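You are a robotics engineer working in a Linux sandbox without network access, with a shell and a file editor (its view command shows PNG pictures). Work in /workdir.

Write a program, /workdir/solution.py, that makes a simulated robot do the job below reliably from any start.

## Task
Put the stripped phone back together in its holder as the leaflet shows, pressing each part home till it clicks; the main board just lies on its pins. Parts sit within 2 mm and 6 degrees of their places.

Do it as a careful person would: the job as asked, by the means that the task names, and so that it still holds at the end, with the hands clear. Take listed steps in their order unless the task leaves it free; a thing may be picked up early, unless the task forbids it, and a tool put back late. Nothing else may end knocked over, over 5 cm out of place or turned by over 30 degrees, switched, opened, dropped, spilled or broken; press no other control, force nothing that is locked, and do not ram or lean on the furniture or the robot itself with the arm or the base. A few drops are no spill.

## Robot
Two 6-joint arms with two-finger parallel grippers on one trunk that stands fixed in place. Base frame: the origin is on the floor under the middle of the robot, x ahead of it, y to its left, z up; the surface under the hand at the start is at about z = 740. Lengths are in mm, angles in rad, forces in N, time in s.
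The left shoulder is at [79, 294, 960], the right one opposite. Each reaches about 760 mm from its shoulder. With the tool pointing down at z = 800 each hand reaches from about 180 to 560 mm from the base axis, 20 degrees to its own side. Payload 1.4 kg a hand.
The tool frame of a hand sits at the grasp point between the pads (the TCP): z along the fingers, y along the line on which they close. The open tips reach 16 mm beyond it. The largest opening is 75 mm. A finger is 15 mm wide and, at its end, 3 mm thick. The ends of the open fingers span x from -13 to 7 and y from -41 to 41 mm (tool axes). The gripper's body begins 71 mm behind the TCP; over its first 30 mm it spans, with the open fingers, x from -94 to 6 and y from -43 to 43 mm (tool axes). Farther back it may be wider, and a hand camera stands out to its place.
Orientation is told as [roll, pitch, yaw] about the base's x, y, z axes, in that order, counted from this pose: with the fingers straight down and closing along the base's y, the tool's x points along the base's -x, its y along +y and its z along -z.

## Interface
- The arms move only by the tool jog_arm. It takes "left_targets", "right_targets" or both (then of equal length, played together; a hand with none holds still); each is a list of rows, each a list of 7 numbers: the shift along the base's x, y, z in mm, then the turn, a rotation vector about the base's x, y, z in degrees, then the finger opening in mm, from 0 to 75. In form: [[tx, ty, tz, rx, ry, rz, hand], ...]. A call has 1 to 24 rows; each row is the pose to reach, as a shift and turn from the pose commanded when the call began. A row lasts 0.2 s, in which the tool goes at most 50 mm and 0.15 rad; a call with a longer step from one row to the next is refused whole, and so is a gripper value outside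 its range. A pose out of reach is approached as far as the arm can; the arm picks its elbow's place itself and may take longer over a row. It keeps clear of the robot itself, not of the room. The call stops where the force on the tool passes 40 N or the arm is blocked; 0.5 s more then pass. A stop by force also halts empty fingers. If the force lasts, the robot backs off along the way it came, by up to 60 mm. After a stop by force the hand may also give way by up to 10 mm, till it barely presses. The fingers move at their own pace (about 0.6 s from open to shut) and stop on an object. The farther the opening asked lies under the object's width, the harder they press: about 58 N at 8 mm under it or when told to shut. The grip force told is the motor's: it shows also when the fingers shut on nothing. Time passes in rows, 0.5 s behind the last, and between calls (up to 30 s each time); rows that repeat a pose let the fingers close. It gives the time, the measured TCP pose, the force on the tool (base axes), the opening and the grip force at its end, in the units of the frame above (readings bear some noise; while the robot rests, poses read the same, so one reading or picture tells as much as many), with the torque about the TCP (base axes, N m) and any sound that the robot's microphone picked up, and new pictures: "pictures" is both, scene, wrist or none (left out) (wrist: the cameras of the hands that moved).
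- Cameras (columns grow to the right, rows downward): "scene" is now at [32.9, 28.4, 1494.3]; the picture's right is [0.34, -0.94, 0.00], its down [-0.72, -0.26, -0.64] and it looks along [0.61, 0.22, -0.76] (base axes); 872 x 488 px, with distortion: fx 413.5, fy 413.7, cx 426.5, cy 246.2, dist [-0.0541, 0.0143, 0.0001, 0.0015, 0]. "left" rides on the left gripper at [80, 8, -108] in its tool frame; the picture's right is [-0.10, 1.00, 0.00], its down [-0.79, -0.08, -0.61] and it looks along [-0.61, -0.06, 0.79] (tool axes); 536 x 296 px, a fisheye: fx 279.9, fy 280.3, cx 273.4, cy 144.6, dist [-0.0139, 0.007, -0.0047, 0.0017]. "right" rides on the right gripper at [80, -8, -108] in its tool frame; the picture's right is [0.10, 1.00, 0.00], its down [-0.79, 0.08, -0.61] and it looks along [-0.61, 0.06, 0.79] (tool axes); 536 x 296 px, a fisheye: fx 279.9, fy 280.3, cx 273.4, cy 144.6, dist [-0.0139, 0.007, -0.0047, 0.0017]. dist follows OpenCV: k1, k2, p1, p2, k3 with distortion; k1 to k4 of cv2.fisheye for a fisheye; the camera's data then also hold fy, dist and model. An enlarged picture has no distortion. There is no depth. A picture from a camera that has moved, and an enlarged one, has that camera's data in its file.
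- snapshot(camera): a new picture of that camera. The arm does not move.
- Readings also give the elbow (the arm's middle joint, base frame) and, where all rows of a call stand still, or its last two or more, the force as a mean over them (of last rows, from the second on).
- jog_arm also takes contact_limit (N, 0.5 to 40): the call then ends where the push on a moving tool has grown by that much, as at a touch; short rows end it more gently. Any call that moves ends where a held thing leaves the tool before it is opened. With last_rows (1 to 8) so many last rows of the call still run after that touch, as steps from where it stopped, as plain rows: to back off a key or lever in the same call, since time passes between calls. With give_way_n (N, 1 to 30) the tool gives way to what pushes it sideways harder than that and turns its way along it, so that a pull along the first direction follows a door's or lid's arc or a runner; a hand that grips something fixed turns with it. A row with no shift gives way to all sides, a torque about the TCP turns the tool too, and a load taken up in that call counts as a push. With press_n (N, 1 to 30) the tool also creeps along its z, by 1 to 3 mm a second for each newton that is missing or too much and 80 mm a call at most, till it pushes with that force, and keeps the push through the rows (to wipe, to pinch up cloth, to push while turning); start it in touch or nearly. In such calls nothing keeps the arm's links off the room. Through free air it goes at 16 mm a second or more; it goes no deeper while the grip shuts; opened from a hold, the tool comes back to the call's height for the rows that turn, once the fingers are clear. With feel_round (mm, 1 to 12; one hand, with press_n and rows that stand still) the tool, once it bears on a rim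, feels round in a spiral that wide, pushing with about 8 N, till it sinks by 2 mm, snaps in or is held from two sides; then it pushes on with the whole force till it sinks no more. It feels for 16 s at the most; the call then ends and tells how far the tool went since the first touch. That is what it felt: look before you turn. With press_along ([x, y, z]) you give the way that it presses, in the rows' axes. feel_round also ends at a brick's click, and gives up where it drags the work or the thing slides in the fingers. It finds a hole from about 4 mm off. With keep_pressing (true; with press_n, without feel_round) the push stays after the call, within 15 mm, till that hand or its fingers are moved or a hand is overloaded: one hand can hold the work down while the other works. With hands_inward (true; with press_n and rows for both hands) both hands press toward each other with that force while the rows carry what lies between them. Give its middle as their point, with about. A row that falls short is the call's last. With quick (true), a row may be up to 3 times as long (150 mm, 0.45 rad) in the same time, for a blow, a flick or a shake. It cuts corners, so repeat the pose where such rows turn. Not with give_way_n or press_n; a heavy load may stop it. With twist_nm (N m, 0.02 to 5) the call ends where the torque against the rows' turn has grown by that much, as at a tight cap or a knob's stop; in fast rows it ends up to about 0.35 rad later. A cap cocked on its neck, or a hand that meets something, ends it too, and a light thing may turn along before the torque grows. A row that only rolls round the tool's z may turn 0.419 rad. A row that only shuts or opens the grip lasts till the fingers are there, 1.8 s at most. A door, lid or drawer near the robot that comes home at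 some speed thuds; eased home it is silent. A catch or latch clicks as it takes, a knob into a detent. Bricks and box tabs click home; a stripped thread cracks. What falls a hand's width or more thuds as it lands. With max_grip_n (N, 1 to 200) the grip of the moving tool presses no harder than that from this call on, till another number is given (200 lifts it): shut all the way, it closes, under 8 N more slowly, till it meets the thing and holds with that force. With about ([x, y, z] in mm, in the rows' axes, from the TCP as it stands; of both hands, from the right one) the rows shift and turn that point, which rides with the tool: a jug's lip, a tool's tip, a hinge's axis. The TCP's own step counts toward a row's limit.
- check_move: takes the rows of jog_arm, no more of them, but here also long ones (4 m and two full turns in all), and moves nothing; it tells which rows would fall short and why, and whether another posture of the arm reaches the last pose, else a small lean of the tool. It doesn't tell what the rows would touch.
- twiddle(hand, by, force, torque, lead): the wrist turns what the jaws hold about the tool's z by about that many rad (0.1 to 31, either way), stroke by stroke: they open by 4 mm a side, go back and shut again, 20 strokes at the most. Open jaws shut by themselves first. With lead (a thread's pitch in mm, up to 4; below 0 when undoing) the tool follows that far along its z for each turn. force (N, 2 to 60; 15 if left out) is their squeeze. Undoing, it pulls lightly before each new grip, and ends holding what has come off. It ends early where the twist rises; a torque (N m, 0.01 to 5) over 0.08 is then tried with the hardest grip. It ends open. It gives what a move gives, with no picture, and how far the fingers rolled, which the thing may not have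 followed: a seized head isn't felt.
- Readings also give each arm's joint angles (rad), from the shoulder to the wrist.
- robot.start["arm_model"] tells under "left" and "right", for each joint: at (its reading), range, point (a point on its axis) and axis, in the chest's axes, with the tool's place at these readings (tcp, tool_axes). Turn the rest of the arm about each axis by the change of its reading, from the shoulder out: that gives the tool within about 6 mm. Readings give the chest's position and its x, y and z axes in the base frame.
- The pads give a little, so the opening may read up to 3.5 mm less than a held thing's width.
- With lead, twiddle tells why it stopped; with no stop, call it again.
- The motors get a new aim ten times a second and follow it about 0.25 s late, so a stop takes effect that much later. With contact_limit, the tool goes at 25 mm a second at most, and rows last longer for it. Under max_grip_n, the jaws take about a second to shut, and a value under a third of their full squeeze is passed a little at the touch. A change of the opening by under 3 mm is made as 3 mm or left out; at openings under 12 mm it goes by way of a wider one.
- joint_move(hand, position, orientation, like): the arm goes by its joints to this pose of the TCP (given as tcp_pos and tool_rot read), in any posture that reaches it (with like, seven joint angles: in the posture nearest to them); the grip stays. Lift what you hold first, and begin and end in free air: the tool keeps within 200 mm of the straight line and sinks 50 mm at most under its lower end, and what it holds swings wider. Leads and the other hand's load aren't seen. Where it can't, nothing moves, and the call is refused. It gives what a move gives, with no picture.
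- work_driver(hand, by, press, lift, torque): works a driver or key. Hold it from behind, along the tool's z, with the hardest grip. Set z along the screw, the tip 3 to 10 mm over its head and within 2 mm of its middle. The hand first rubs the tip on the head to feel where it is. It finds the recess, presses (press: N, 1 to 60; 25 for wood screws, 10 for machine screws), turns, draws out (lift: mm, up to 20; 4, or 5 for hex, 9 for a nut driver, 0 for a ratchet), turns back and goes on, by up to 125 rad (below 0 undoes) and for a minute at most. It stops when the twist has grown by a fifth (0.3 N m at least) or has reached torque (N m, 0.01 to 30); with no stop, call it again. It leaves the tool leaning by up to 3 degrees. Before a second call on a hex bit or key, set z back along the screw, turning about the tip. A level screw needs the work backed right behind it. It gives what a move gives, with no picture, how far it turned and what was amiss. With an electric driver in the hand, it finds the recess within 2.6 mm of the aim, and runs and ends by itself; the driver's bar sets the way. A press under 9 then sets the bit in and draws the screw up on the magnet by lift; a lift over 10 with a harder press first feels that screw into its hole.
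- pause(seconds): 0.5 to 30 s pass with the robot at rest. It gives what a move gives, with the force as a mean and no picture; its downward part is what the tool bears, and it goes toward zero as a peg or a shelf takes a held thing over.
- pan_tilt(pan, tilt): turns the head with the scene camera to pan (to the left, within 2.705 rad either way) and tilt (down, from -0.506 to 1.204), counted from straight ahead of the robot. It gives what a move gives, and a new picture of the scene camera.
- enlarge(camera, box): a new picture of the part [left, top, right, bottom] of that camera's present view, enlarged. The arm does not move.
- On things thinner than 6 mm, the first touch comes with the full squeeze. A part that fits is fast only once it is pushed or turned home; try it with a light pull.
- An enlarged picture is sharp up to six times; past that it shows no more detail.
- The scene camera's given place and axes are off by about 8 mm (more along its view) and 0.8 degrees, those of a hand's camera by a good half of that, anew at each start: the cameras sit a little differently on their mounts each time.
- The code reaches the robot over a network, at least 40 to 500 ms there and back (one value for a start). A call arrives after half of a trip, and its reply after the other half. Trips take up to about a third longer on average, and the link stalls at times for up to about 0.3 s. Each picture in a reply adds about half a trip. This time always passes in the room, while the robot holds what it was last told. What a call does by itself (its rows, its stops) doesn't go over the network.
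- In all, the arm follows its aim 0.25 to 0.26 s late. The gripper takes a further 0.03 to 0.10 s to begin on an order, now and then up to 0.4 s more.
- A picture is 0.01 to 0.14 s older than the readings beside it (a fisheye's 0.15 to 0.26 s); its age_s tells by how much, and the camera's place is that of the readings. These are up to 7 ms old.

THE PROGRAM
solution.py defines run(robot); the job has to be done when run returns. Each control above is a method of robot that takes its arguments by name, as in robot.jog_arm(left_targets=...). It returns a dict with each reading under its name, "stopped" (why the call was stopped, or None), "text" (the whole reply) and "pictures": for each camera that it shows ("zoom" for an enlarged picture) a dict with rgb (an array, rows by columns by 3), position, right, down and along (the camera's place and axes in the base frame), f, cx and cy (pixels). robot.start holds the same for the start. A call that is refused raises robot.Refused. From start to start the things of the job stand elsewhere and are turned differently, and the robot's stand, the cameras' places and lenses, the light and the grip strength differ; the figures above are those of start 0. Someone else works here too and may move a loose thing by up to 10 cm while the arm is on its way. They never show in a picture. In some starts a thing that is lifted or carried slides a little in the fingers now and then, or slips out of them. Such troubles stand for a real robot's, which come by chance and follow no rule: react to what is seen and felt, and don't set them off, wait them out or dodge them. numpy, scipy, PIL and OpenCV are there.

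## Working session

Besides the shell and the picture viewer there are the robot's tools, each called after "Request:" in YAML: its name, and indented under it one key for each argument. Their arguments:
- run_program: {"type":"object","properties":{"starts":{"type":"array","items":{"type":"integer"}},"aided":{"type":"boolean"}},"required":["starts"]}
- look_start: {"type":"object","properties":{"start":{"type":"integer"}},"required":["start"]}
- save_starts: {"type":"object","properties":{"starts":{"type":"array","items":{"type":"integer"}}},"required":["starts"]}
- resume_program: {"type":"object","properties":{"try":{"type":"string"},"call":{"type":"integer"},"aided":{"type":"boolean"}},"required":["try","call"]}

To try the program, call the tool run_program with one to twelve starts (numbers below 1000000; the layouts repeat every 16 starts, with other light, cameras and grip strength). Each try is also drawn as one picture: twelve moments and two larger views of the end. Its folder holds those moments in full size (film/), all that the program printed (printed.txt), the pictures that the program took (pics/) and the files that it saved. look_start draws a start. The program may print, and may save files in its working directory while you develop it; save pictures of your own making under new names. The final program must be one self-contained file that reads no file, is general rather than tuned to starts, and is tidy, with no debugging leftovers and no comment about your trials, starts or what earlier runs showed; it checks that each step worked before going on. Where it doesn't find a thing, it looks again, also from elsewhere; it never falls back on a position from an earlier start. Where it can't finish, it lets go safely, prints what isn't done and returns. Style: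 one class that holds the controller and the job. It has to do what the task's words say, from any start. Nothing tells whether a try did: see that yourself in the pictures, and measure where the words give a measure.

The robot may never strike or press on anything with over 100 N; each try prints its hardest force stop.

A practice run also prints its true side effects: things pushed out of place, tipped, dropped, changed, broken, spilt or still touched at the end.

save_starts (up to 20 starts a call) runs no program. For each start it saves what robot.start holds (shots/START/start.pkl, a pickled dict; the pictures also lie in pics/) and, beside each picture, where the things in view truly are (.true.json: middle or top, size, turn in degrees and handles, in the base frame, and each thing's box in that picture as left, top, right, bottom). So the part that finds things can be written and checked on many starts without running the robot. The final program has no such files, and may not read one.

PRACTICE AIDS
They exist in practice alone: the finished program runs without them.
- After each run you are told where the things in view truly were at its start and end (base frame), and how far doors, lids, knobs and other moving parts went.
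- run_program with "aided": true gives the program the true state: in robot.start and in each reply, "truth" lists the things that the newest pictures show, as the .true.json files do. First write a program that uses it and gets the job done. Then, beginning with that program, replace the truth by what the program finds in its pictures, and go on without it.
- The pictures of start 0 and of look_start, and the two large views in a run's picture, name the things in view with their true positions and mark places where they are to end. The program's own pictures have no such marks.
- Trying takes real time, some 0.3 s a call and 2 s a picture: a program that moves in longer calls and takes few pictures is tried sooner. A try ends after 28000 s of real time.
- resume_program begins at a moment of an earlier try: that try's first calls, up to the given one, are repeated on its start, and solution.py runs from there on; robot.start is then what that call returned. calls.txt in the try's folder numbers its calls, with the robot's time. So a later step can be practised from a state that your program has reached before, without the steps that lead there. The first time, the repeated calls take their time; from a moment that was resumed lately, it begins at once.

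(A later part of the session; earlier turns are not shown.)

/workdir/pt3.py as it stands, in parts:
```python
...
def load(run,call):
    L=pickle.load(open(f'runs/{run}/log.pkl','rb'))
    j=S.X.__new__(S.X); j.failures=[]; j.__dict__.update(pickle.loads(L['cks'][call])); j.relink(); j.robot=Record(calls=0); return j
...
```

```bash
cd /workdir && cat p1.py
```

```text
"""Put the stripped phone back together in its holder.

All poses are 4 x 4 matrices in the phone's own axes: the origin in the middle of its floor, X across
it, Y toward its camera end, Z up. Lengths are in mm, angles in rad, forces in N.
"""
import itertools
from contextlib import suppress
from types import SimpleNamespace as Record

import cv2
import numpy as np
from numpy.linalg import LinAlgError, inv, norm, solve
from scipy.spatial import ConvexHull
from scipy.spatial.transform import Rotation


# ---------------------------------------------------------------------------------------- geometry

def pose(x=0.0, y=0.0, z=0.0, yaw=0.0):
    return motion([x, y, z, 0, 0, yaw])


def motion(twist):
    """The pose that a shift and a rotation vector describe."""
    matrix = np.eye(4)
    matrix[:3, :3] = cv2.Rodrigues(np.array(twist[3:], float))[0]
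    matrix[:3, 3] = twist[:3]
    return matrix


def twist_of(matrix):
    return np.r_[matrix[:3, 3], Rotation.from_matrix(matrix[:3, :3]).as_rotvec()]


def axes_at(axes, place):
    matrix = np.eye(4)
    matrix[:3, :3] = np.transpose(axes)
    matrix[:3, 3] = place
    return matrix


def apply(matrix, points):
    return np.asarray(points) @ matrix[:3, :3].T + matrix[:3, 3]


def yaw_of(matrix):
    return np.arctan2(matrix[1, 0], matrix[0, 0])


def tilt_of(matrix):
    return np.arccos(np.clip(matrix[2, 2], -1, 1))


def levelled(matrix, z):
    return pose(*matrix[:2, 3], z, yaw_of(matrix))


def apart(first, second):
    """The level distance between two poses."""
    return norm(first[:2, 3] - second[:2, 3])


def differ(first, second, spread):
    """Whether two poses lie farther apart than that covariance explains."""
    twist = twist_of(inv(first) @ second)
    return twist @ solve(spread, twist) > 18


def slopes(function, size, step=1e-3):
    """The value of a function at zero, and its Jacobian there."""
    value = function(np.zeros(size))
    return value, np.array([(function(d) - value) / step for d in step * np.eye(size)]).T


def variances(*deviations):
    return np.diag(np.square(deviations))


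def carried(spread, matrix):
    """The covariance of a twist about the axes of a pose, told in the axes in which that pose is given."""
    slope = slopes(lambda twist: twist_of(matrix @ motion(twist) @ inv(matrix)), 6, 1e-6)[1]
    return slope @ spread @ slope.T


def ramp(start, end, steps):
    return [start + (end - start) * k / steps for k in range(1, steps + 1)]


def rect(x, y, width, length):
    return np.array([[-1, -1], [1, -1], [1, 1], [-1, 1]]) * [width / 2, length / 2] + [x, y]


def disc(x, y, radius, sides=20):
    angles = np.arange(sides) * 2 * np.pi / sides
    return np.c_[np.cos(angles), np.sin(angles)] * radius * (1 + 3.3 / sides ** 2) + [x, y]


def stack(*layers):
    """The corners of a convex solid from outlines, each followed by its height."""
    return np.vstack([np.c_[outline, np.full(len(outline), z)] for outline, z in zip(layers[::2], layers[1::2])])


def prism(outline, low, high):
    return stack(outline, low, outline, high)


def mark(outline, z):
    """Something printed or stuck on a face at that height."""
    return prism(outline, z - 0.1, z + 0.01)


def rounded(x, y, width, length, radius):
    turns = np.pi + (np.arange(4)[:, None] * 2 + np.arange(3)).ravel() * np.pi / 4
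    core = np.repeat(rect(x, y, width - 2 * radius, length - 2 * radius), 3, axis=0)
    return core + radius * np.c_[np.cos(turns), np.sin(turns)]


def pebble(x, y, width, length, low, high, edge, corner):
    """A box whose upper edges and upright corners are rounded with these radii."""
    return np.vstack([stack(rounded(x, y, width - 2 * inset, length - 2 * inset, corner - inset), z)
                      for inset, z in ((0, low), (0, high - edge), (0.3 * edge, high - 0.3 * edge), (edge, high))])


def walls(x, y, width, length, section, material="dark"):
    """Four walls round an opening; their section is given as (distance outward, height)."""
    rings = np.array([stack(rect(x, y, width + 2 * out, length + 2 * out), z) for out, z in section])
    return [(rings[:, [k, (k + 1) % 4]].reshape(-1, 3), material) for k in range(4)]


def build(*solids, shade=0.4):
    """A model, for tracing rays and edges, from convex solids given as (corners, material).
    shade: how much darker its sides look than its top."""
    planes, edges, owners, feet = [], [], [], []
    for index, (corners, _) in enumerate(solids):
        faces = ConvexHull(corners).equations
        faces = faces[np.unique(faces.round(5) + 0.0, axis=0, return_index=True)[1]]
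        on_face = (np.abs(corners @ faces[:, :3].T + faces[:, 3]) < 1e-5).astype(int)
        ends = corners[np.argwhere(np.triu(on_face @ on_face.T >= 2, 1))]
        low, high = corners[:, 2].min(), corners[:, 2].max()
        if high - low < 0.2:
            ends = ends[ends[:, :, 2].min(1) == high]
        planes.append(faces)
        edges.append(ends)
        owners += [index] * len(ends)
        feet.append((ends[:, :, 2].max(1) == low) & (high - low > 1))
    return Record(planes=np.vstack(planes).astype(np.float32), edges=np.vstack(edges), owners=np.array(owners),
                  feet=np.concatenate(feet), firsts=np.cumsum([0] + [len(p) for p in planes[:-1]]),
                  materials=np.array([list(COLOURS).index(material) for _, material in solids]), shade=shade,
                  solids=solids)


def placed(solids, place):
    return [(apply(place, corners), material) for corners, material in solids]


def trace(model, origins, rays):
    """How far along each ray the model is met, which of its solids, and how level the face is there."""
    toward = rays.astype(np.float32) @ model.planes[:, :3].T
    toward[np.abs(toward) < 1e-9] = 1e-9
    reach = -(origins.astype(np.float32) @ model.planes[:, :3].T + model.planes[:, 3]) / toward
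    enter = np.maximum.reduceat(np.where(toward < 0, reach, -1e9), model.firsts, axis=1)
    leave = np.minimum.reduceat(np.where(toward > 0, reach, 1e9), model.firsts, axis=1)
    enter[(enter > leave) | (enter < 0)] = 1e6
    depth = enter.min(1)
    level = model.planes[np.abs(reach - depth[:, None]).argmin(1), 2] if model.shade else np.ones(len(rays))
    return depth, enter.argmin(1), level


def gap(model, points):
    """About how far the nearest of the points is outside the model."""
    beyond = points @ model.planes[:, :3].T + model.planes[:, 3]
    return np.maximum.reduceat(beyond, model.firsts, axis=1).min()


def tones(rgb):
    """Brightness and two hues on a logarithmic scale, so that their steps hardly depend on the light."""
    mix = np.array([[1 / 3, 1 / 3, 1 / 3], [2, 0, -2], [-2, 4, -2]], np.float32)
    return np.log(np.maximum(rgb, 0) + 15, dtype=np.float32) @ mix.T


def pixels(image, points):
    points = points.astype(np.float32)
    return cv2.remap(image, points[..., 0], points[..., 1], cv2.INTER_CUBIC, borderMode=cv2.BORDER_REPLICATE)


# ------------------------------------------------------------------------------ the phone, the hand

COLOURS = dict(mat=(150, 137, 112), table=(141, 139, 129), metal=(170, 170, 168), steel=(170, 170, 168),
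               dark=(66, 65, 65), grey=(85, 85, 88), white=(212, 206, 194), strip=(190, 122, 52), pink=(200, 140, 152),
               blue=(70, 100, 160), green=(65, 112, 82), gold=(160, 124, 46), yellow=(212, 180, 90),
               orange=(194, 104, 57), hand=(70, 69, 68))
MATERIALS = np.array(list(COLOURS))
TONES = tones(np.array(list(COLOURS.values())))
SHINY = np.isin(MATERIALS, ["metal", "steel"])

MAT = -30.5
STAND = MAT + 8
WALL = [(0, 0), (0, 2.1), (0.5, 2.75), (1.15, 2.75), (1.15, 0)]


def part(size, seat, solids, grip=3.5, back=0.0, mouth=2.5, turns=1, clicks=True, wall=0):
    """size: of the body; seat: its foot's place in the phone; grip: how far the fingertips reach below its top;
    back: how far behind its middle they take it; mouth: how far over the seat it finds its guides;
    turns: how many ways round it fits (0: any); wall: how thick it is, if the body is hollow and open below."""
    return Record(size=np.array(size, float), seat=pose(*seat), model=build(*solids), grip=grip, back=back,
                  mouth=mouth, turns=turns, clicks=clicks, wall=wall, tilt=0, frame=np.eye(4))


def footprint(item, margin=0):
    """Points all over the underside of a part, and so far round it."""
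    x, y = np.meshgrid(*(np.linspace(-side, side, 3 + int(side / 3)) for side in item.size[:2] / 2 + margin))
    return np.c_[x.ravel(), y.ravel(), np.zeros(x.size)]


def tipped(item, side, tilt):
    """A part's pose when it is tipped over the foot of one of its four sides."""
    edge = pose(yaw=side * np.pi / 2) @ pose(y=item.size[1 - side % 2] / 2)
    return edge @ motion([0, 0, 0, -tilt, 0, 0]) @ inv(edge)


def lying(item, side, tilt):
    """A part that lies on a side or face down, as if it were another part; frame is the real one's pose in that."""
    (_, material), *details = solids = item.model.solids
    if item.wall:
        inner, roof = item.size[:2] - 2 * item.wall, item.size[2] - item.wall
        section = [(0, 0.3), (item.wall, 0.3), (item.wall, roof), (0, roof)]
        solids = [(prism(rect(0, 0, *item.size[:2]), roof, item.size[2]), material),
                  *walls(0, 0, *inner, section, material), *details]
    turn = tipped(item, side, tilt).round(9)
    middle, size = apply(turn, [0, 0, item.size[2] / 2]), np.abs(turn[:3, :3]) @ item.size
    foot = min(corners[:, 2].min() for corners, _ in placed(solids, turn))
    frame = pose(*-middle[:2], -foot) @ turn
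    return Record(**vars(item) | dict(
        size=np.r_[size[:2], middle[2] + size[2] / 2 - foot], model=build(*placed(solids, frame)), frame=frame,
        tilt=tilt, turns=1 if tilt < 2 else item.turns and 2, grip=item.grip if item.turns else 0.65 * size[2]))


def module(width, length, material):
    return pebble(0, 0, width, length, 0.1, 6, 0.42, 0.75), material


# In the order of the leaflet.
PARTS = {
    "earpiece": part((20, 11, 6), (13, 53.5, 0), [
        module(20, 11, "white"), (mark(rect(0, 2.15, 14.05, 3.55), 6), "dark"),
        (mark(rect(0, -3.5, 12.1, 3.3), 6), "strip")]),
    "camera": part((18, 16, 6), (-15, 51, 0), [
        module(18, 16, "metal"), (prism(disc(0, 2, 4.9), 6, 7.4), "dark"),
        (mark(disc(0, 2, 2.25), 7.4), "blue"), (mark(rect(0, -6.1, 12.1, 3.35), 6), "strip")]),
    "charging port": part((16, 15, 6), (0, -52, 0), [
        module(16, 15, "blue"), (mark(rect(0, -3.3, 7.9, 7.5), 6.2), "metal"),
        (mark(rect(0, 5.4, 12.15, 3.3), 6), "strip")]),
    "motor": part((12, 12, 6), (-17.5, -52, 0), [
        (stack(disc(0, 0, 5.2), 0, disc(0, 0, 6), 0.62, disc(0, 0, 6), 5.63, disc(0, 0, 5.68), 6), "gold"),
        (mark(disc(0, 0, 4.23), 6.17), "dark")], turns=0),
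    "loudspeaker": part((14, 17, 6), (17.5, -51, 0), [
        module(14, 17, "dark"), (mark(rect(0, -1.75, 10.1, 9.6), 6.1), "metal"),
        (mark(rect(0, -1.75, 7.6, 7.05), 6.12), "grey"), (mark(rect(0, 6.4, 10.2, 3.3), 6), "strip")]),
    "main board": part((48, 22, 1.6), (0, 28, 2.4), [
        (prism(rect(0, 0, 48, 21.9), -0.3, 1.6), "green"),
        (stack(rect(0, 0, 27, 15), 1.6, rect(0, 0, 27, 15), 2.7, rect(0, 0, 25.2, 12.6), 3.9), "dark"),
        (mark(rect(-20.1, -4, 6, 10.3), 1.6), "white")], grip=2.9, mouth=4.2, clicks=False),
    "shield": part((30, 18, 4), (0, 28, 4), [(prism(rounded(0, 0, 29.9, 18, 0.85), 0.25, 3.85), "metal")],
                   grip=3.6, back=-1.5, mouth=2, turns=2, wall=1.2),
    "battery": part((44, 52, 7), (0, -13, 0), [
        (pebble(0, 0, 44, 52, 0, 7, 0.4, 0.8), "dark"), (mark(rect(0, 19.05, 42.3, 3.25), 7), "yellow"),
        (mark(rect(0, 23.5, 20.25, 3.3), 7), "strip"), (mark(rect(-6.3, -19.05, 21.1, 6.25), 7), "white")],
        grip=4.2),
    "back cover": part((58, 128, 10), (0, 0, 0), [
        (pebble(0, 0, 58, 128, 0.6, 10, 1.1, 2.75), "orange"), (prism(rect(0, -64, 8.65, 0.03), 3.1, 5.9), "dark"),
        *[(mark(disc(x, y, 0.6, 6), 10), "grey") for x in (14, 17, 20) for y in (-55, -52, -49)],
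        (mark(disc(-15, 53, 7), 10), "dark"), (mark(disc(-2, 53, 1.95, 12), 10), "white")],
        grip=6.5, back=14, wall=1.8),
}
POSTURES = {name: [item, lying(item, 0, np.pi), *(lying(item, side, np.pi / 2) for side in range(4))]
            for name, item in PARTS.items()}

HOLDER = Record(size=np.array([100.0, 164, 0]), turns=1, model=build(
    (pebble(0, 0, 100, 164, MAT, -17.4, 0.4, 5.2), "dark"),
    (pebble(0, 0, 58, 128, -6, -0.05, 0.7, 2.7), "dark"),
    (prism(rect(0, 0, 51.6, 120.4), -4, 0), "metal"),
    *[(mark(rect(*gap), 0), "dark") for gap in ((17.5, -40.75, 16.6, 1.5), (-9.75, -52, 1.5, 16))],
    *[(prism(rect(0, y, 31.3, 11.8), -17.4, -2), "metal") for y in (-70, 70)],
    *[(mark(disc(x, y, 0.9, 6), -0.7), "dark") for x in (-9, 9) for y in (-70, 70)],
    *walls(0, 0, 51.6, 124.3, [(0, 0), (0, 2.5), (0.7, 2.5), (2.05, 0)]),
    *[wall for name in ("camera", "earpiece", "charging port", "loudspeaker", "motor", "battery")
      for wall in walls(*PARTS[name].seat[:2, 3], *PARTS[name].size[:2] + 0.55, WALL)],
    *[(mark(rect(x, y, width, 3.25), 0), "strip") for x, y, width in [
        (-15, 45.5, 14.15), (13, 50.35, 16.25), (0, 10.6, 20.1), (0, -46.95, 12.15), (17.5, -44.95, 10.1)]],
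    (prism(rect(0, 28, 12, 12), 0, 2.25), "pink"),
    *[(prism(rect(x, 28.7, 7, 18.6), 0, 2.4), "steel") for x in (-20.5, 20.5)],
    *[(stack(disc(x, y, 1.3, 8), 2.4, disc(x, y, 1.3, 8), 5.35, disc(x, y, 0.4, 8), 7.4), "steel")
      for x, y in ((-20, 34), (20, 25))], shade=0))

BENCH = build((prism(rect(0, 0, 520, 240), MAT - 6, MAT), "mat"),
              (prism(rect(0, 0, 2000, 2000), MAT - 50, MAT - 6), "table"), shade=0)

# The finger on the tool's +y side, from its pad's plane: its solids, and the stretches of its outline that the
# hand's camera sees, each with a number of points.
FINGER = build(
    (np.array([[6.5, 0, 16.2], [-5.2, 0, 16.2], [6.5, 3.2, 16.2], [-5.2, 3.2, 16.2],
               [6.5, 0, -12], [-31, 0, -12], [6.5, 8, -12], [-31, 8, -12]]), "hand"),
    (np.array([[6.5, 0, -12], [-31, 0, -12], [6.5, 8, -12], [-31, 8, -12],
               [6.5, 0, -71], [-86, 0, -71], [6.5, 38, -71], [-86, 38, -71]]), "hand"))
FINGER_OUTLINE = [((5.74, 6.8, -6), (5.79, 3.08, 14.99), 14), ((6.31, 2.28, 15.23), (6.46, 1.31, 15.32), 3),
                  ((6.38, 0.1, 16.05), (-3, 0.06, 16.2), 10), ((-6, 0.04, 15.15), (-22, 0.18, -2.45), 12),
                  ((-22, 0.36, -2.23), (-40, 1.51, -22.49), 8)]
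PALM = build((prism(rect(-44, 0, 100, 86), -110, -71), "hand"))
PAD = np.array([(x, 0, z) for x in np.arange(6.4, -24, -0.5) for z in np.arange(16.1, 0, -0.5)
                if x > min(-8.2, -4.7 - 0.91 * (16.1 - z))])
FINGER_POINTS = np.vstack([*(np.linspace(a, b, 12) for a, b in FINGER.edges), [[-8.2, 0, 16.2], [-8.2, 3.2, 16.2]],
                           *(np.linspace([-42, y, -22], [-88, 3 * y, -56], 8) for y in (0, 3, 6, 9, 12))])
WRIST_POINTS = np.array([*itertools.product((-94, 6), np.linspace(-43, 43, 12), (-71, -101)),
                         *itertools.product((60, 100), (-28, 0, 28), (-92, -135))])
MIRROR = np.diag([1.0, -1, 1, 1])
DOWN = axes_at([[0, -1, 0], [-1, 0, 0], [0, 0, -1]], [0, 0, 0])


def hand_scene(tool, opening):
    finger = pose(y=opening / 2)
    return [(FINGER, tool @ finger), (FINGER, tool @ MIRROR @ finger), (PALM, tool)]


def hand_points(opening):
    finger = FINGER_POINTS + [0, opening / 2, 0]
    return np.vstack([finger, finger * [1, -1, 1], WRIST_POINTS])


def fingers_at(place, turn, lean, depth):
    """The tool's pose with its pads that deep below a place, turned about the vertical and leaning forward."""
    tool = pose(yaw=turn) @ motion([0, 0, 0, lean, 0, 0]) @ DOWN
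    pad = apply(tool, PAD)
    lowest = pad[:, 2].min()
    tool[:3, 3] = -np.r_[pad[pad[:, 2] <= lowest + depth, :2].mean(0), lowest + depth]
    return pose(*place) @ tool
```

```bash
cd /workdir && cat p2.py p3.py p5.py dev.py
```

```text
# ------------------------------------------------------------------------------------------ vision

def view_of(picture):
    """An enlarged picture as a pinhole view."""
    return Record(rgb=cv2.GaussianBlur(picture["rgb"].astype(np.float32), (0, 0), 0.8), f=picture["f"],
                  centre=np.array([picture["cx"], picture["cy"]]), size=np.array(picture["rgb"].shape[1::-1]),
                  given=camera_of(picture))


def camera_of(picture):
    return axes_at([picture["right"], picture["down"], picture["along"]], picture["position"])


def project(view, points):
    return points[..., :2] / np.maximum(points[..., 2:], 5) * view.f + view.centre


def rays_of(view, spots):
    return np.c_[(spots - view.centre) / view.f, np.ones(len(spots))]


def inside(view, spots, margin=5):
    return ((spots > margin) & (spots < view.size - margin)).all(-1)


def render(scene, rays):
    """What the camera's rays meet among (model, pose) pairs: its depth, pair, solid, material and tone."""
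    met = Record(depth=np.full(len(rays), 1e6), pair=np.full(len(rays), -1), solid=np.zeros(len(rays), int),
                 material=np.zeros(len(rays), int), shade=np.zeros(len(rays)))
    for index, (model, place) in enumerate(scene):
        back = inv(place)
        depth, solid, level = trace(model, back[None, :3, 3], rays @ back[:3, :3].T)
        near = depth < met.depth
        met.depth[near], met.pair[near], met.solid[near] = depth[near], index, solid[near]
        met.material[near], met.shade[near] = model.materials[solid[near]], model.shade * (1 - level[near])
    met.tone = TONES[met.material] - np.outer(met.shade, [1, 0, 0])
    return met


def samples_of(view, place, edges, counts):
    """Points on edges that are in the picture, with their spots and normals there and how a twist moves them."""
    edge = np.repeat(np.arange(len(counts)), counts)
    share = (np.arange(len(edge)) - (np.cumsum(counts) - counts)[edge] + 0.5) / counts[edge]
    along = edges[edge, 1] - edges[edge, 0]
    points = edges[edge, 0] + along * share[:, None]
    seen = apply(place, points)
    spots = project(view, seen)
    normals = (project(view, apply(place, points + 1e-3 * along)) - spots)[:, ::-1] * [-1, 1]
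    normals /= norm(normals, axis=1, keepdims=True) + 1e-12
    scale = view.f / seen[:, 2]
    pull = np.c_[normals, -(normals * seen[:, :2]).sum(1) / seen[:, 2]] @ place[:3, :3] * scale[:, None]
    samples = Record(edge=edge, points=points, depth=seen[:, 2], spots=spots, normals=normals, scale=scale,
                     slopes=np.c_[pull, np.cross(points, pull)])
    return only(samples, inside(view, spots) & (seen[:, 2] > 30))


def only(record, kept):
    return Record(**{key: value[kept] for key, value in vars(record).items()})


def outline(view, model, place, others=()):
    """Samples of the model's edges that show, each with the step in tone that is expected across it."""
    ends = project(view, apply(place, model.edges))
    counts = np.clip(norm(ends[:, 1] - ends[:, 0], axis=1) / 8 + 0.82, 0, 80).astype(int)
    samples = samples_of(view, place, model.edges, counts)
    sides = [render([(model, place), *others], rays_of(view, samples.spots + way * samples.normals))
             for way in (-0.4, 0.4)]
    own = [(side.pair == 0) & (side.solid == model.owners[samples.edge]) & (np.abs(side.depth - samples.depth) < 0.8)
           for side in sides]
    hidden = [(side.depth < samples.depth - 0.8) | (MATERIALS[side.material] == "hand") for side in sides]
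    samples.step = sides[1].tone - sides[0].tone
    samples.unsure = (SHINY[sides[0].material] | SHINY[sides[1].material]) & (np.abs(samples.step[:, 0]) < 0.7)
    toward = inv(place)[:3, 3] - samples.points
    shaded = (model.feet[samples.edge] & (np.abs(sides[0].depth - sides[1].depth) < 0.6)
              & (toward[:, 2] < 0.9 * norm(toward, axis=1)))
    crease = own[0] & samples.unsure & (np.abs(samples.step[:, 0]) > 0.37)
    border = (own[0] != own[1]) & (norm(samples.step, axis=1) > 0.2)
    return only(samples, (crease | border) & ~hidden[0] & ~hidden[1] & ~shaded)


def finger_outline(view, opening, place):
    """Samples of the outlines of both fingers, for the tool at that place."""
    edges = np.array([stretch[:2] for stretch in FINGER_OUTLINE]) + [0, opening / 2, 0]
    samples = samples_of(view, place, np.vstack([edges, edges[:, ::-1] * [1, -1, 1]]),
                         np.array([stretch[2] for stretch in FINGER_OUTLINE] * 2))
    samples.step = np.tile([1.0, 0, 0], (len(samples.edge), 1))
    samples.unsure = np.zeros(len(samples.edge), bool)
    return samples


def profiles(view, samples, reach):
    """Across each sample: the offsets, the picture's slope there, and how well that is the expected step."""
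    offsets = np.arange(-reach - 1, reach + 1.1)
    lines = samples.spots[:, None] + offsets[:, None] * samples.normals[:, None]
    aside = samples.normals[:, None, ::-1] * [1, -1]
    colours = sum(pixels(view.rgb, lines + way * aside) for way in (-2, 0, 2)) / 3
    tone = tones(colours)
    change = tone[:, 2:] - tone[:, :-2]
    way = samples.step * ~np.outer(samples.unsure, [True, False, False])
    free = 0.5 * samples.unsure
    match = (change @ way[..., None])[..., 0] + np.abs(change[..., 0]) * free[:, None]
    return offsets[1:-1], colours[:, 2:] - colours[:, :-2], match / np.hypot(norm(way, axis=1), free)[:, None]


def sweep(view, samples, spread, reach):
    """The twist within that spread that lays the samples best on edges, sought three directions at a time."""
    offsets, _, match = profiles(view, samples, reach)
    match = np.clip(match, 0, 0.15) + 0.1 * np.clip(match, 0, 1)
    match = cv2.GaussianBlur(match, (2 * (reach // 4) + 1, 1), reach / 12 + 0.3)
    root = np.linalg.cholesky(spread)
    _, sizes, ways = np.linalg.svd(samples.slopes @ root, full_matrices=False)
    ways = ways @ root.T * np.minimum(3, 0.7 * reach * np.sqrt(len(match)) / (sizes + 1e-9))[:, None]
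    grid = np.mgrid[-1:1:17j, -1:1:17j, -1:1:13j].reshape(3, -1).T
    best = np.zeros(6)
    for first, span in ((0, 1), (3, 1), (0, 0.3), (2, 0.4)):
        twists = best + span * grid @ ways[first:first + 3]
        index = np.clip(np.rint(twists @ samples.slopes.T - offsets[0]).astype(int), 0, len(offsets) - 1)
        score = match[np.arange(len(match)), index].mean(1)
        best = twists[np.argmax(score * (1 - 0.01 * ((twists @ inv(spread)) * twists).sum(1)))]
    return best


def edge_offsets(view, samples, reach):
    """Where the edge within each sample's reach lies, and whether there is one."""
    offsets, slope, match = profiles(view, samples, np.rint(np.max(reach)) + 1)
    rows, far = np.arange(len(match)), np.abs(offsets) / np.rint(reach).reshape(-1, 1)
    peak = np.where(far <= 1, match * np.exp(-0.5 * far ** 2), -9)[:, 1:-1].argmax(1) + 1
    found = match[rows, peak] > 0.04
    height = (slope @ slope[rows, peak][..., None])[..., 0]
    for _ in range(2):
        peak = np.clip(peak + height[rows[:, None], peak[:, None] + [-1, 0, 1]].argmax(1) - 1, 1, len(offsets) - 2)
    before, top, after = (height[rows, peak + k] for k in (-1, 0, 1))
    found &= (top >= before) & (top >= after)
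    return offsets[peak] + 0.5 * (before - after) / np.minimum(before - 2 * top + after, -1e-9), found


def fit(view, sampler, guess, spread):
    """Fit the edges that the sampler gives for a pose to the picture, near a guess with that covariance.
    Edges may seem shifted toward their dark side, and the whole thing a little swollen: both are fitted along.
    Gives the pose, its covariance, and the share and number of the samples that agree."""
    result = Record(place=guess, prior=spread, spread=spread, share=0.0, count=0)
    samples = sampler(guess)
    if len(samples.edge) < 12:
        return result
    reach = min(60, 3 * np.sqrt(np.mean((samples.slopes @ spread) * samples.slopes) * 6))
    place, narrowing = guess, 1.0
    while reach * narrowing > 5 and len(samples.edge) >= 12:
        place = place @ motion(sweep(view, samples, spread * narrowing ** 2, int(reach * narrowing) + 2))
        samples = sampler(place)
        narrowing *= 0.4
    prior = np.diag(np.r_[np.zeros(6), 4.0, 200.0])
    prior[:6, :6] = inv(spread)
    for stage, units in enumerate((4.5, 3, 3)):
        if len(samples.edge) < 12:
            return result
        unit = np.maximum(1, 0.18 * samples.scale)
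        reach = np.rint(units * unit)
        offsets, found = edge_offsets(view, samples, reach)
        outward = samples.points - samples.points.mean(0)
        matrix = np.c_[samples.slopes, -np.tanh(3 * samples.step[:, 0]) * ~samples.unsure,
                       (samples.slopes[:, :3] * outward).sum(1) / norm(outward, axis=1).mean()]
        start = np.r_[twist_of(inv(place) @ guess), 0, 0]
        noise = 0.25 + np.bincount(samples.edge)[samples.edge] * ((0.04 * samples.scale) ** 2 + 0.02)
        change = np.zeros(8)
        for width in (1, 0.6, 0.4, 0.3, 0.3, 0.3):
            weights = found / (1 + ((offsets - matrix @ change) / (width * reach)) ** 2) ** 2 / noise
            information = matrix.T * weights @ matrix
            change = solve(information + prior, matrix.T @ (weights * offsets) + prior @ start)
        place = place @ motion(change[:6])
        agree = found & (np.abs(offsets - matrix @ change) < 1.2 * unit)
        samples = sampler(place) if stage == 0 else moved(samples, change[:6])
    return Record(place=place, prior=spread, spread=inv(information + prior)[:6, :6], share=agree.mean(),
                  count=len(agree))


def loosely(item, seen, aslant):
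    """The covariance of the pose of a part that is roughly found: it may be nearer to the camera or farther,
    and much so if it lies aslant."""
    ray, (height, tilt, depth) = inv(seen)[:3, 3] / norm(seen[:3, 3]), (1.5, 0.15, 6) if aslant else (0.5, 0.015, 1.4)
    spread = variances(1.5, 1.5, height, tilt, tilt, 0.08 if item.turns else 1e-3)
    spread[:3, :3] += depth ** 2 * np.outer(ray, ray)
    return spread


def moved(samples, twist):
    samples.spots = samples.spots + samples.normals * (samples.slopes @ twist)[:, None]
    return samples


def evidence(view, model, place, others):
    """How well the model at that place explains what the other things leave unexplained there, up to 1."""
    spots = project(view, apply(place, model.edges.reshape(-1, 3)))
    margin = 0.2 * np.ptp(spots, axis=0)
    grid = np.dstack(np.meshgrid(*np.linspace(spots.min(0) - margin, spots.max(0) + margin, 40).T))
    shown = inside(view, grid).ravel()
    rays = rays_of(view, grid.reshape(-1, 2)[shown])
    there, absent = render([(model, place), *others], rays), render(others, rays)
    own = there.pair == 0
    if own.sum() < 100 or own.all():
        return 0.0
    seen = tones(pixels(view.rgb, grid)).reshape(-1, 3)[shown]
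    seen -= np.clip(np.median((seen - there.tone)[~own], axis=0), -0.3, 0.3)
    for met in (there, absent):
        faces = (met.pair * len(COLOURS) + met.material) * 2 + (met.shade > 0.2)
        for face in np.unique(faces[SHINY[met.material]]):
            met.tone[faces == face] += np.clip(np.median((seen - met.tone)[faces == face], axis=0), -0.5, 0.5)
    misfits = [np.tanh((((seen - met.tone) * [1, 0.7, 0.7]) ** 2).sum(1) / 0.6) for met in (there, absent)]
    return 1 - (misfits[0].mean() + 0.02) / (misfits[1].mean() + 0.02)


def mosaic(view, tiles):
    """A view, magnified and overlaid with closer ones from the same place."""
    zoom = tiles[0].f / view.f
    rgb = cv2.resize(view.rgb, None, fx=zoom, fy=zoom)
    whole = Record(rgb=rgb, f=tiles[0].f, centre=(view.centre + 0.5) * zoom - 0.5, size=np.array(rgb.shape[1::-1]),
                   given=view.given)
    for tile in tiles:
        ratio = whole.f / tile.f
        cv2.warpAffine(tile.rgb, np.c_[ratio * np.eye(2), whole.centre - ratio * tile.centre], tuple(whole.size),
                       rgb, borderMode=cv2.BORDER_TRANSPARENT)
    return whole


def search(view, item, middle, span, swing=np.pi, count=1):
    """The likeliest poses of an item that lies on the level of a pose, within a span of it: the picture is
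    laid flat on the item's top and matched with a drawing of the item, turned all ways."""
    cell = min(item.size[:2].mean() / 20, 2.5)
    half = int(norm(item.size[:2]) / 2 / cell + 7)
    level = middle @ pose(z=item.size[2])

    def grid(nx, ny):
        y, x = np.mgrid[-ny:ny + 1, -nx:nx + 1] * cell
        return apply(level, np.dstack([x, y, 0 * x]))

    steps = (np.array(span) / cell).astype(int)
    spots = project(view, grid(*steps + half))
    blur = 0.35 * cell * view.f / level[2, 3]
    flat = cv2.GaussianBlur(tones(pixels(cv2.GaussianBlur(view.rgb, (0, 0), blur), spots)), (0, 0), 0.6)
    slope = np.array(np.gradient(flat, axis=(0, 1))) * inside(view, spots, 2)[..., None]
    slope /= np.sqrt((slope ** 2).sum((0, 3), keepdims=True) + 0.05 ** 2)
    feature = -(np.gradient(slope[0], axis=0) + np.gradient(slope[1], axis=1)).astype(np.float32)
    rays = grid(half, half).reshape(-1, 3)
    best = np.zeros(2 * steps[::-1] + 1, np.float32)
    angles = np.zeros_like(best)
    swing = min(swing, np.pi / item.turns) if item.turns else 0
    for angle in np.linspace(-swing, swing, 2 * int(np.ceil(swing / 0.132)) + 1):
        met = render([(item.model, middle @ pose(yaw=angle))], rays)
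        for gleam in (0.4, -0.5) if SHINY[item.model.materials[0]] else (0,):
            drawing = met.tone - TONES[0] + np.outer(SHINY[met.material], [gleam, 0, 0])
            drawing = cv2.GaussianBlur(drawing.reshape(2 * half + 1, -1, 3).astype(np.float32), (0, 0), 0.7)
            weight = np.sqrt((np.array(np.gradient(drawing, axis=(0, 1))) ** 2).sum((0, 3))).sum()
            score = cv2.matchTemplate(feature, drawing, cv2.TM_CCORR) / weight
            angles[score > best] = angle
            best = np.maximum(best, score)
    found = []
    for _ in range(count):
        _, score, _, (x, y) = cv2.minMaxLoc(best)
        found.append((score, middle @ pose(*(np.array([x, y]) - steps) * cell, 0, angles[y, x])))
        cv2.circle(best, (x, y), 8, 0, -1)
    return found


# -------------------------------------------------------------------------------------- kinematics

JOINTS = [0, 1, 3, 4, 5, 6]
SHOULDER = np.arange(6) == 1
STIFFNESS = np.array([80, 80, 85, 16, 8, 8]) * 1e3
FRICTION = np.array([[17, 60, 32, 21, 18, 21], [17, 47, 30, 21, 18, 21]]) * 1e-3
SCATTER = np.array([1.5, 4.0, 6.0, 2.8, 1.8, 1.6]) * 1e-3
PULSE_SHARE = np.array([0.42, 0.62, 0.58, 0.42, 0.37, 0.37])
SLIDING_SHARE = np.array([0.3, 0.5, 0.4, 0.55, 0.55, 0.5])


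def forward(arm, angles):
    """The tool's pose in the base frame, and the twist of the TCP for each joint."""
    chain, axes, points = arm.chest, [], []
    for axis, point, turn in zip(arm.axes, arm.points, angles - arm.zero):
        axes.append(chain[:3, :3] @ axis)
        points.append(apply(chain, point))
        step = motion([0, 0, 0, *axis * turn])
        step[:3, 3] = point - step[:3, :3] @ point
        chain = chain @ step
    tool = chain @ arm.tool
    return tool, np.vstack([np.cross(axes, tool[:3, 3] - points).T, np.transpose(axes)])


def shift_and_turn(start, end):
    return np.r_[end[:3, 3] - start[:3, 3], twist_of(end @ inv(start))[3:]]


def backward(arm, target, angles=(0.3, 0.8, 1.3, 0.8, 1.57, 0)):
    """The joint angles for a pose in the base frame, or None."""
    angles, weights = np.array(angles, float), np.repeat([1, 200], 3)
    misses = []
    for _ in range(40):
        tool, jacobian = forward(arm, angles)
        error, jacobian = weights * shift_and_turn(tool, target), jacobian * weights[:, None]
        if norm(error) < 0.01:
            return angles
        misses.append(norm(error))
        if len(misses) > 8 and misses[-1] > 0.9 * misses[-4]:
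            break
        step = solve(jacobian.T @ jacobian + 20 * np.eye(6), jacobian.T @ error)
        angles = angles + step * min(1, 0.4 / np.abs(step).max())
        angles[2] = max(angles[2], 0.05)
    return None


def leeway(arm, angles):
    """How far the joints are from the ends of their working range; the elbow needs three times as much."""
    if angles is None:
        return -1.0
    return (np.minimum(angles - arm.low, arm.high - angles) / [1, 1, 3, 1, 1, 1]).min()


def tool_read(reading, name):
    turn = Rotation.from_euler("xyz", reading[name + "_tool_rot"]).as_matrix() @ np.diag([-1, 1, -1])
    return axes_at(turn.T, reading[name + "_tcp_pos"])


def run(robot):
    PhoneAssembly(robot).run()


import pickle, time, base64, traceback
CHECKPOINT = ''
np.set_printoptions(precision=2, suppress=True, linewidth=200)
NAMES = {'main board': 'main board', 'shield': 'processor shield', 'camera': 'camera unit', 'earpiece': 'earpiece unit', 'charging port': 'charging port unit',
         'loudspeaker': 'loudspeaker unit', 'motor': 'vibration motor', 'battery': 'slim battery', 'back cover': 'back cover'}


class Counting:
    def __init__(s, robot):
        s.r = robot; s.start = robot.start; s.Refused = robot.Refused; s.calls = 0; s.zooms = 0; s.truth = {}; s.log = []; s.real = []
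    def __getattr__(s, k):
        def call(**kw):
            t = time.time(); r = getattr(s.r, k)(**kw); s.real.append(time.time() - t); s.calls += 1; s.zooms += k == 'enlarge'
            for t in r.get('truth') or []: s.truth[t['name']] = t
            s.log.append((k, kw, {a: b for a, b in r.items() if a != 'pictures'}))
            return r
        return call


def fmt(w):
    if isinstance(w, tuple): return '(' + ' '.join(map(fmt, w)) + ')'
    if isinstance(w, np.ndarray) and w.shape == (6,): return '[' + ' '.join(f'{v:.1f}' for v in w * [1, 1, 1, 57.3, 57.3, 57.3]) + ']'
    if isinstance(w, (float, np.floating)): return f'{w:.2f}'
    return str(w)


class Dev(PhoneAssembly):
    def __init__(s, robot):
        s.fits = []; s.t0 = time.time(); s.moves = []; s.cks = {}; s.extra = []
        if CHECKPOINT:
            s.__dict__.update(pickle.loads(base64.b64decode(CHECKPOINT))); s.robot = Counting(robot); s.robot.calls = s.call0
            s.relink()
            if s.__dict__.get('plan') and s.plan.arm.load and np.allclose(s.plan.arm.load.goal, PARTS[s.plan.arm.load.name].seat): s.plan.arm.load.goal = PARTS[s.plan.arm.load.name].seat
        else: super().__init__(Counting(robot))
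    def relink(s):
        s.parts = {n: POSTURES[n][s.__dict__.get('parts', {}).get(n, 0)] for n in PARTS}
    def keep(s):
        d = {k: v for k, v in s.__dict__.items() if k not in ('robot', 'fits', 't0', 'moves', 'cks', 'extra')}
        d['parts'] = {n: s.index(n) for n in PARTS}
        d['reading'] = {k: v for k, v in s.reading.items() if k != 'pictures'}; d['call0'] = s.robot.calls
        s.cks[s.robot.calls] = pickle.dumps(d)
    def true(s, name):
        t = s.robot.truth.get(NAMES[name]); return ('true', t['centre'], t['yaw'], t.get('tilt'), t['foot_top_z']) if t else ''
    def note(s, *w):
        print(f'[{s.robot.calls} {s.reading["time"]:.0f}s]', *map(fmt, w))
    def next_step(s, name):
        s.keep(); s.note('-- step', name); super().next_step(name)
    def match(s, view, model, others, guess, *priors):
        r = super().match(view, model, others, guess, *priors); prior = r.prior
        keys = {id(s.phone): 'holder', id(FINGER): 'finger', id(PALM): 'palm', **{id(p.model): n + ('/%d' % k if k else '') for n, ps in POSTURES.items() for k, p in enumerate(ps)}}
        name = None if model is s.phone else keys.get(id(model), '?')
        if s.__dict__.get('quiet'): return r
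        s.fits.append(dict(n=s.robot.zooms - 1, call=s.robot.calls, name=name, done=tuple(s.done), others=[(keys.get(id(m), m), p) for m, p in others], guess=guess, prior=prior, place=r.place, share=r.share))
        s.note(f'    fit#{len(s.fits) - 1}', (name or 'H') + ('' if prior is priors[0] else ' WIDE'), r.share, r.count, twist_of(inv(guess) @ r.place), 'sd', np.sqrt(np.diag(r.spread))[:3])
        return r
    def index(s, name, item=None):
        return [id(p) for p in POSTURES[name]].index(id(item or s.parts[name]))
    def snap(s, kind, name, arm=None):
        s.keep(); s.extra.append(dict(kind=kind, name=name, n=s.robot.zooms - 1, call=s.robot.calls, arm=arm and arm.name, state=s.cks.pop(s.robot.calls), truth=s.robot.truth.get(NAMES[name])))
    def likeliest(s, arm, view, name, item, aslant):
        if not item.tilt and not aslant: s.snap('spot', name, arm)
        s.quiet = True; t = time.process_time()
        try: r = super().likeliest(arm, view, name, item, aslant)
        finally: s.quiet = False
        s.note('    posture', s.index(name, item), 'aslant' * aslant, 'worth', r.worth, 'rank', r.rank, 'share', r.share, twist_of(r.place), 'cpu', time.process_time() - t); return r
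    def spot(s, arm, name):
        p = super().spot(arm, name); s.note('SPOTTED', name, s.index(name), twist_of(p), 'tilt', round(np.degrees(tilt_of(p))), s.true(name)); return p
    def nudge(s, arm, step):
        before = s.joints(arm); fr = arm.friction.copy()
        super().nudge(arm, step)
        s.moves.append((arm.name, step, s.joints(arm) - before, fr, s.robot.calls))
    def take(s, reading):
        super().take(reading)
        if reading.get('heard'): s.note('HEARD', reading['heard'])
        if reading.get('stopped'): s.note('STOPPED', reading['stopped'], [s.width(a) for a in s.arms])
    def line_up(s, arm, held, goal, weights, tolerance, above=0.0):
        c = s.robot.calls
        try: super().line_up(arm, held, goal, weights, tolerance, above)
        finally: s.note('  lined', s.robot.calls - c, s.offset(arm, held, goal))
    def make_plan(s, name):
        t = time.process_time(); p = super().make_plan(name)
        s.note('PLAN', name, p.arm.name, round(np.degrees(p.turn)), round(np.degrees(p.lean)), p.total, 'posture', s.index(name), 'LANDS %d' % s.index(name, p.landing[0]) if p.landing else '', 'from', twist_of(p.start), 'to', twist_of(p.goal), 'cpu', time.process_time() - t); return p
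    def close_on(s, arm, name):
        try: super().close_on(arm, name)
        finally: s.note('  gripped', [(r[arm.name + '_opening'], r[arm.name + '_gripper_force']) for _, _, r in s.robot.log[-2:]], s.offset(arm, inv(s.plan.tool) @ s.plan.frame, s.places[name] @ s.plan.frame))
    def touch_down(s, arm, held, goal, shake=True):
        super().touch_down(arm, held, goal, shake); s.note('  down', s.offset(arm, held, goal), s.reading[arm.name + '_contact_force'])
    def look_over(s, arm, name):
        v = super().look_over(arm, name)
        if arm.load: s.note('  seen', s.offset(arm, arm.load.place, PARTS[name].seat), s.true(name))
        return v
    def inspect(s, arm, name):
        super().inspect(arm, name); s.note('  INSPECTED', twist_of(inv(PARTS[name].seat) @ s.places[name]), s.astray(name, s.places[name]), s.true(name))
    def play(s, arm, path, opening=None, **o):
        super().play(arm, path, opening, **o)
        f = s.reading.get(arm.name + '_mean force')
        if f and f[2] > 12: s.note('  force', f, ((arm.command - arm.angles) * 1e3).round().astype(int).tolist())
    def calibrate(s, arm):
        super().calibrate(arm); s.note('CALIBRATED', s.state[:4], (s.state[arm.offsets] * 1e3).round().astype(int).tolist(), s.state[arm.slack])
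    def find(s, name):
        t = time.process_time(); super().find(name); s.snap('find', name); s.note('FOUND', name, s.index(name), 'cpu', time.process_time() - t, twist_of(s.places[name]), s.true(name))
    def save(s):
        s.keep()
        pickle.dump(dict(fits=s.fits, moves=s.moves, log=s.robot.log, state=s.state, extra=s.extra, cks=s.cks, real=s.robot.real), open('log.pkl', 'wb'))
        print('calls', s.robot.calls, 'zooms', s.robot.zooms, 'sim', s.reading['time'], 'real', round(time.time() - s.t0), 'cpu', round(time.process_time()))
```

```bash
cd /workdir && cat ed.py sv.py sv6.py sv8.py pt3.py pf.py wk.py; ls runs | tail -30 | tr '\n' ' '
```

```text
def sub(f,a,b):
    s=open(f).read(); assert s.count(a)==1,(f,a,s.count(a)); open(f,'w').write(s.replace(a,b))
def between(f,a,b,new):
    s=open(f).read(); i=s.index(a); k=s.index(b,i) if b else len(s); open(f,'w').write(s[:i]+new+s[k:])
# offline: all vague spots with truth posture vs. result of current code
import pickle,sys,glob,time,json,cv2,numpy as np,multiprocessing as mp
import solution as S
from solution import *
def loadpic(f):
    d=json.load(open(f[:-4]+'.json')); d['rgb']=cv2.imread(f)[...,::-1].copy(); return d
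def cases(pats,kind='spot'):
    out=[]
    for run in sorted(sum((glob.glob('runs/'+p) for p in pats),[])):
        L=pickle.load(open(run+'/log.pkl','rb')); F=sorted(glob.glob(run+'/pics/*_zoom.png'),key=lambda f:int(f.split('/')[-1].split('_')[0]))
        out+=[dict(e,run=run[5:],file=F[e['n']],files=F[e['n']-2:e['n']+1]) for e in L['extra'] if isinstance(e,dict) and e.get('kind')==kind]
    return out
def job(c):
    j=S.PhoneAssembly.__new__(S.PhoneAssembly); j.failures=[]; j.__dict__.update(pickle.loads(c['state'])); j.parts={n:POSTURES[n][k] for n,k in j.parts.items()}
    arm=[a for a in j.arms if a.name==c['arm']]; return j,arm and arm[0]
def tclass(c):
    t=c['truth']['tilt']; return 0 if t<45 else 1 if t>135 else 2
def terr(j,c,place,item):
    b=apply(pose(*j.state[:4])@place@item.frame,[0,0,PARTS[c['name']].size[2]/2]); return b-c['truth']['centre']
if __name__=='__main__':
    import collections
    C=cases(sys.argv[1:]); print(len(C)); print(sorted(collections.Counter((c['name'],tclass(c)) for c in C).items()))
from sv import *
import collections
def truep(c):
    x,y,z=c['truth']['centre']; return np.array([-(y+(75 if c['run'].endswith('14') else 25)),x-531,z-776.5])
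def work(c):
    j,arm=job(c); name=c['name']; view=view_of(loadpic(c['file'])); j.look=lambda *a:view; j.vague.add(name); t=time.process_time()
    try: p=j.spot(arm,name)
    except Trouble: return 'rej',c,'',time.process_time()-t
    real=p@j.parts[name].frame; e=apply(real,[0,0,PARTS[name].size[2]/2])-truep(c); tl=np.degrees(tilt_of(real))
    ok=norm(e[:2])<8 and abs(e[2])<3 and abs(tl-c['truth']['tilt'])<8
    return 'ok' if ok else 'wrong',c,f't{tl:.0f} {e.round().astype(int).tolist()}',time.process_time()-t
if __name__=='__main__':
    C=cases(sys.argv[1:]); seen=collections.Counter(); D=[]
    for c in C:
        j,arm=job(c); view=view_of(loadpic(c['file'])); p=apply(inv(j.camera(arm)),truep(c))
        c['vis']=bool(inside(view,project(view,p),20)) and norm((truep(c)-j.places[c['name']][:3,3])[:2])<40
        key=(c['run'],c['name'],tuple(np.round(np.array(c['truth']['centre'])/4)),tclass(c),c['vis'])
        seen[key]+=1
        if seen[key]<=(2 if c['vis'] else 1): D.append(c)
    with mp.Pool(2) as P: R=P.map(work,D,1)
    for i,(k,c,s,t) in enumerate(R):
        if k!='ok': print(i,k,c['run'],c['call'],c['name'],'T',c['truth']['tilt'],'' if c['vis'] else 'INVIS',s)
    print(collections.Counter(r[0] for r in R),np.mean([r[3] for r in R]))
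from sv import *
import re,collections
def truep(c):
    x,y,z=c['truth']['centre']; return np.array([-(y+(75 if c['run'].endswith('14') else 25)),x-531,z-776.5])
def spotted(run):
    d={}
    for l in open(f'runs/{run}/notes.txt'):
        m=re.match(r'\[(\d+) \d+s\] SPOTTED (.*?) (\d) \[(.*?)\]',l)
        if m: d[int(m[1])]=(int(m[3]),motion(np.array(m[4].split(),float)/[1,1,1,57.3,57.3,57.3]))
    return d
def work(c):
    j,arm=job(c); name=c['name']; view=view_of(loadpic(c['file'])); k,p=c['res']; item=POSTURES[name][k]; scene=j.scene_of(arm,name); g=inv(j.camera(arm))@p
    r=j.match(view,item.model,scene,g,loosely(item,g,False)); e=evidence(view,item.model,r.place,scene)
    real=p@item.frame; err=apply(real,[0,0,PARTS[name].size[2]/2])-truep(c)
    return dict(run=c['run'],call=c['call'],name=name,k=k,share=r.share,count=r.count,e=e,err=err,tilt=np.degrees(tilt_of(real)),T=c['truth']['tilt'],p=p[:3,3],file=c['file'])
if __name__=='__main__':
    C=cases(['042*']); SP={r:spotted(r) for r in {c['run'] for c in C}}; D=[]; seen=collections.Counter()
    for c in C:
        c['res']=SP[c['run']].get(c['call'])
        if c['res']:
            key=(c['run'],c['name'],tuple((c['res'][1][:2,3]/15).round())); seen[key]+=1
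            if seen[key]<=3: D.append(c)
    print(len(C),len(D))
    with mp.Pool(2) as P: R=P.map(work,D,4)
    pickle.dump(R,open('sv8.pkl','wb'))
    for name in list(PARTS)[5:]:
        for lab,f in (('right',lambda r:norm(r['err'][:2])<12 and abs(r['tilt']-r['T'])<15),('near',lambda r:norm(r['err'][:2])<20 and not(norm(r['err'][:2])<12 and abs(r['tilt']-r['T'])<15)),('phantom',lambda r:norm(r['err'][:2])>=20)):
            Q=[r for r in R if r['name']==name and f(r)]
            print(name,lab,len(Q),' '.join(f"{r['share']*100:.0f}/{r['count']}/{r['e']*100:.0f}"+(f"k{r['k']}" if r['k'] else '') for r in sorted(Q,key=lambda r:r['e'])[::(-1 if lab=='phantom' else 1)][:28]))
import pickle,time,sys,numpy as np
import solution as S
from solution import *
def load(run,call):
    L=pickle.load(open(f'runs/{run}/log.pkl','rb'))
    j=S.X.__new__(S.X); j.failures=[]; j.__dict__.update(pickle.loads(L['cks'][call])); j.relink(); j.robot=Record(calls=0); return j
if __name__=='__main__':
  for run,call,name in [('041_start14',1119,'main board'),('041_start14',1116,'main board'),('041_start0',1172,'main board'),('041_start8',1306,'main board'),('041_start8',1368,'main board'),('041_start0',721,'motor')]:
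    j=load(run,call); print(run,call)
    if name not in j.places: j.places[name]=j.misses[-1]
    for k in range(4):
        try: p=j.make_plan(name); j.failures.append((p.arm,p.start@p.tool))
        except Trouble as e: print(e); break
from pt3 import *
import cProfile,pstats
j=load('041_start8',1306)
cProfile.run("j.make_plan('main board')",'pf.out'); pstats.Stats('pf.out').sort_stats('cumtime').print_stats(18)
import sys,re
last=0
for l in open(f'runs/{sys.argv[1]}/notes.txt'):
    if re.search('DROPPED|DONE|Error|WRECK|PLAN|SPOTTED|FOUND|LAID|GAVE|^With|STOPPED|HEARD',l):
        l=re.sub(r'cpu [\d.]+','',l); l=re.sub(r'(-?\d+)\.\d\b',r'\1',l); l=l.replace("'true', ",'').replace('(true ','(')
        if len(sys.argv)>2 and not int(sys.argv[2])<=int((re.match(r'\[(\d+)',l) or [0,last])[1])<=int(sys.argv[3]):
            last=(re.match(r'\[(\d+)',l) or [0,last])[1] if 'last' in dir() else 0; continue
        last=(re.match(r'\[(\d+)',l) or [0,last if 'last' in dir() else 0])[1]
        print(re.sub(r' \d+s\]',']',l).rstrip()[:150])
039_start98 039_start99 040_start104 040_start105 040_start106 040_start107 040_start108 040_start109 040_start110 040_start111 040_start112 040_start113 040_start114 040_start115 041_start0 041_start13 041_start14 041_start8 042_start0 042_start1 042_start10 042_start13 042_start14 042_start15 042_start2 042_start3 042_start4 042_start5 042_start6 042_start8 
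```

```bash
cd /workdir && cp p1.py p1_v11b.py && cp p2.py p2_v11b.py && cp p3.py p3_v11b.py && cp p4.py p4_v11b.py && python3 - <<'E'
from pt3 import *
j=load('041_start8',1306); a=j.arms[0]; print(norm(a.axes,axis=1), a.axes, a.points)
E
python3 pf.py | head -40
```

```text
[1. 1. 1. 1. 1. 1.] [[ 0.    0.   -1.  ]
 [ 0.24  0.97  0.  ]
 [ 0.24  0.97  0.  ]
 [ 0.24  0.97  0.  ]
 [ 0.97 -0.24  0.  ]
 [-0.   -0.01  1.  ]] [[ 60.  300.  -40.9]
 [ 79.4 295.2   0. ]
 [124.9 284.1 259.8]
 [369.6 224.1 248.5]
 [408.1 214.7 174.6]
 [369.9 224.5 139.2]]
[0 2580s] PLAN main board right 90 -6 0.73 posture 1  from [160.6 -12.1 -24.9 18.1 12.0 -110.3] to [158.3 -39.7 -30.5 0.0 0.0 0.0] cpu 28.22
Sat Dec 26 05:20:44 2026    pf.out

         11758585 function calls (11746519 primitive calls) in 15.732 seconds

   Ordered by: cumulative time
   List reduced from 188 to 18 due to restriction <18>

   ncalls  tottime  percall  cumtime  percall filename:lineno(function)
        1    0.000    0.000   15.732   15.732 {built-in method builtins.exec}
        1    0.000    0.000   15.731   15.731 <string>:1(<module>)
        1    0.000    0.000   15.731   15.731 /workdir/solution.py:1701(make_plan)
        1    0.002    0.002   15.731   15.731 /workdir/solution.py:1416(make_plan)
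     2826    0.034    0.000   14.653    0.005 /workdir/solution.py:1366(strain)
      536    0.033    0.000   11.615    0.022 /workdir/solution.py:1382(best_way)
     2826    0.043    0.000   11.470    0.004 /workdir/solution.py:804(angles_for)
     2826    0.489    0.000   11.320    0.004 /workdir/solution.py:628(backward)
28026/15960    0.018    0.000    9.001    0.001 {built-in method builtins.min}
       29    0.000    0.000    7.012    0.242 /workdir/solution.py:1426(onward)
      493    0.002    0.000    7.010    0.014 /workdir/solution.py:1427(<genexpr>)
    27184    1.630    0.000    5.792    0.000 /workdir/solution.py:611(forward)
    27184    0.126    0.000    4.210    0.000 /workdir/solution.py:624(shift_and_turn)
    27186    0.803    0.000    3.404    0.000 /workdir/solution.py:31(twist_of)
     1065    0.005    0.000    3.078    0.003 /workdir/solution.py:843(clearance)
    15975    0.033    0.000    3.054    0.000 /workdir/solution.py:844(<genexpr>)
    14910    0.820    0.000    2.673    0.000 /workdir/solution.py:169(gap)
       17    0.013    0.001    2.504    0.147 /workdir/solution.py:1398(ways_over)
```

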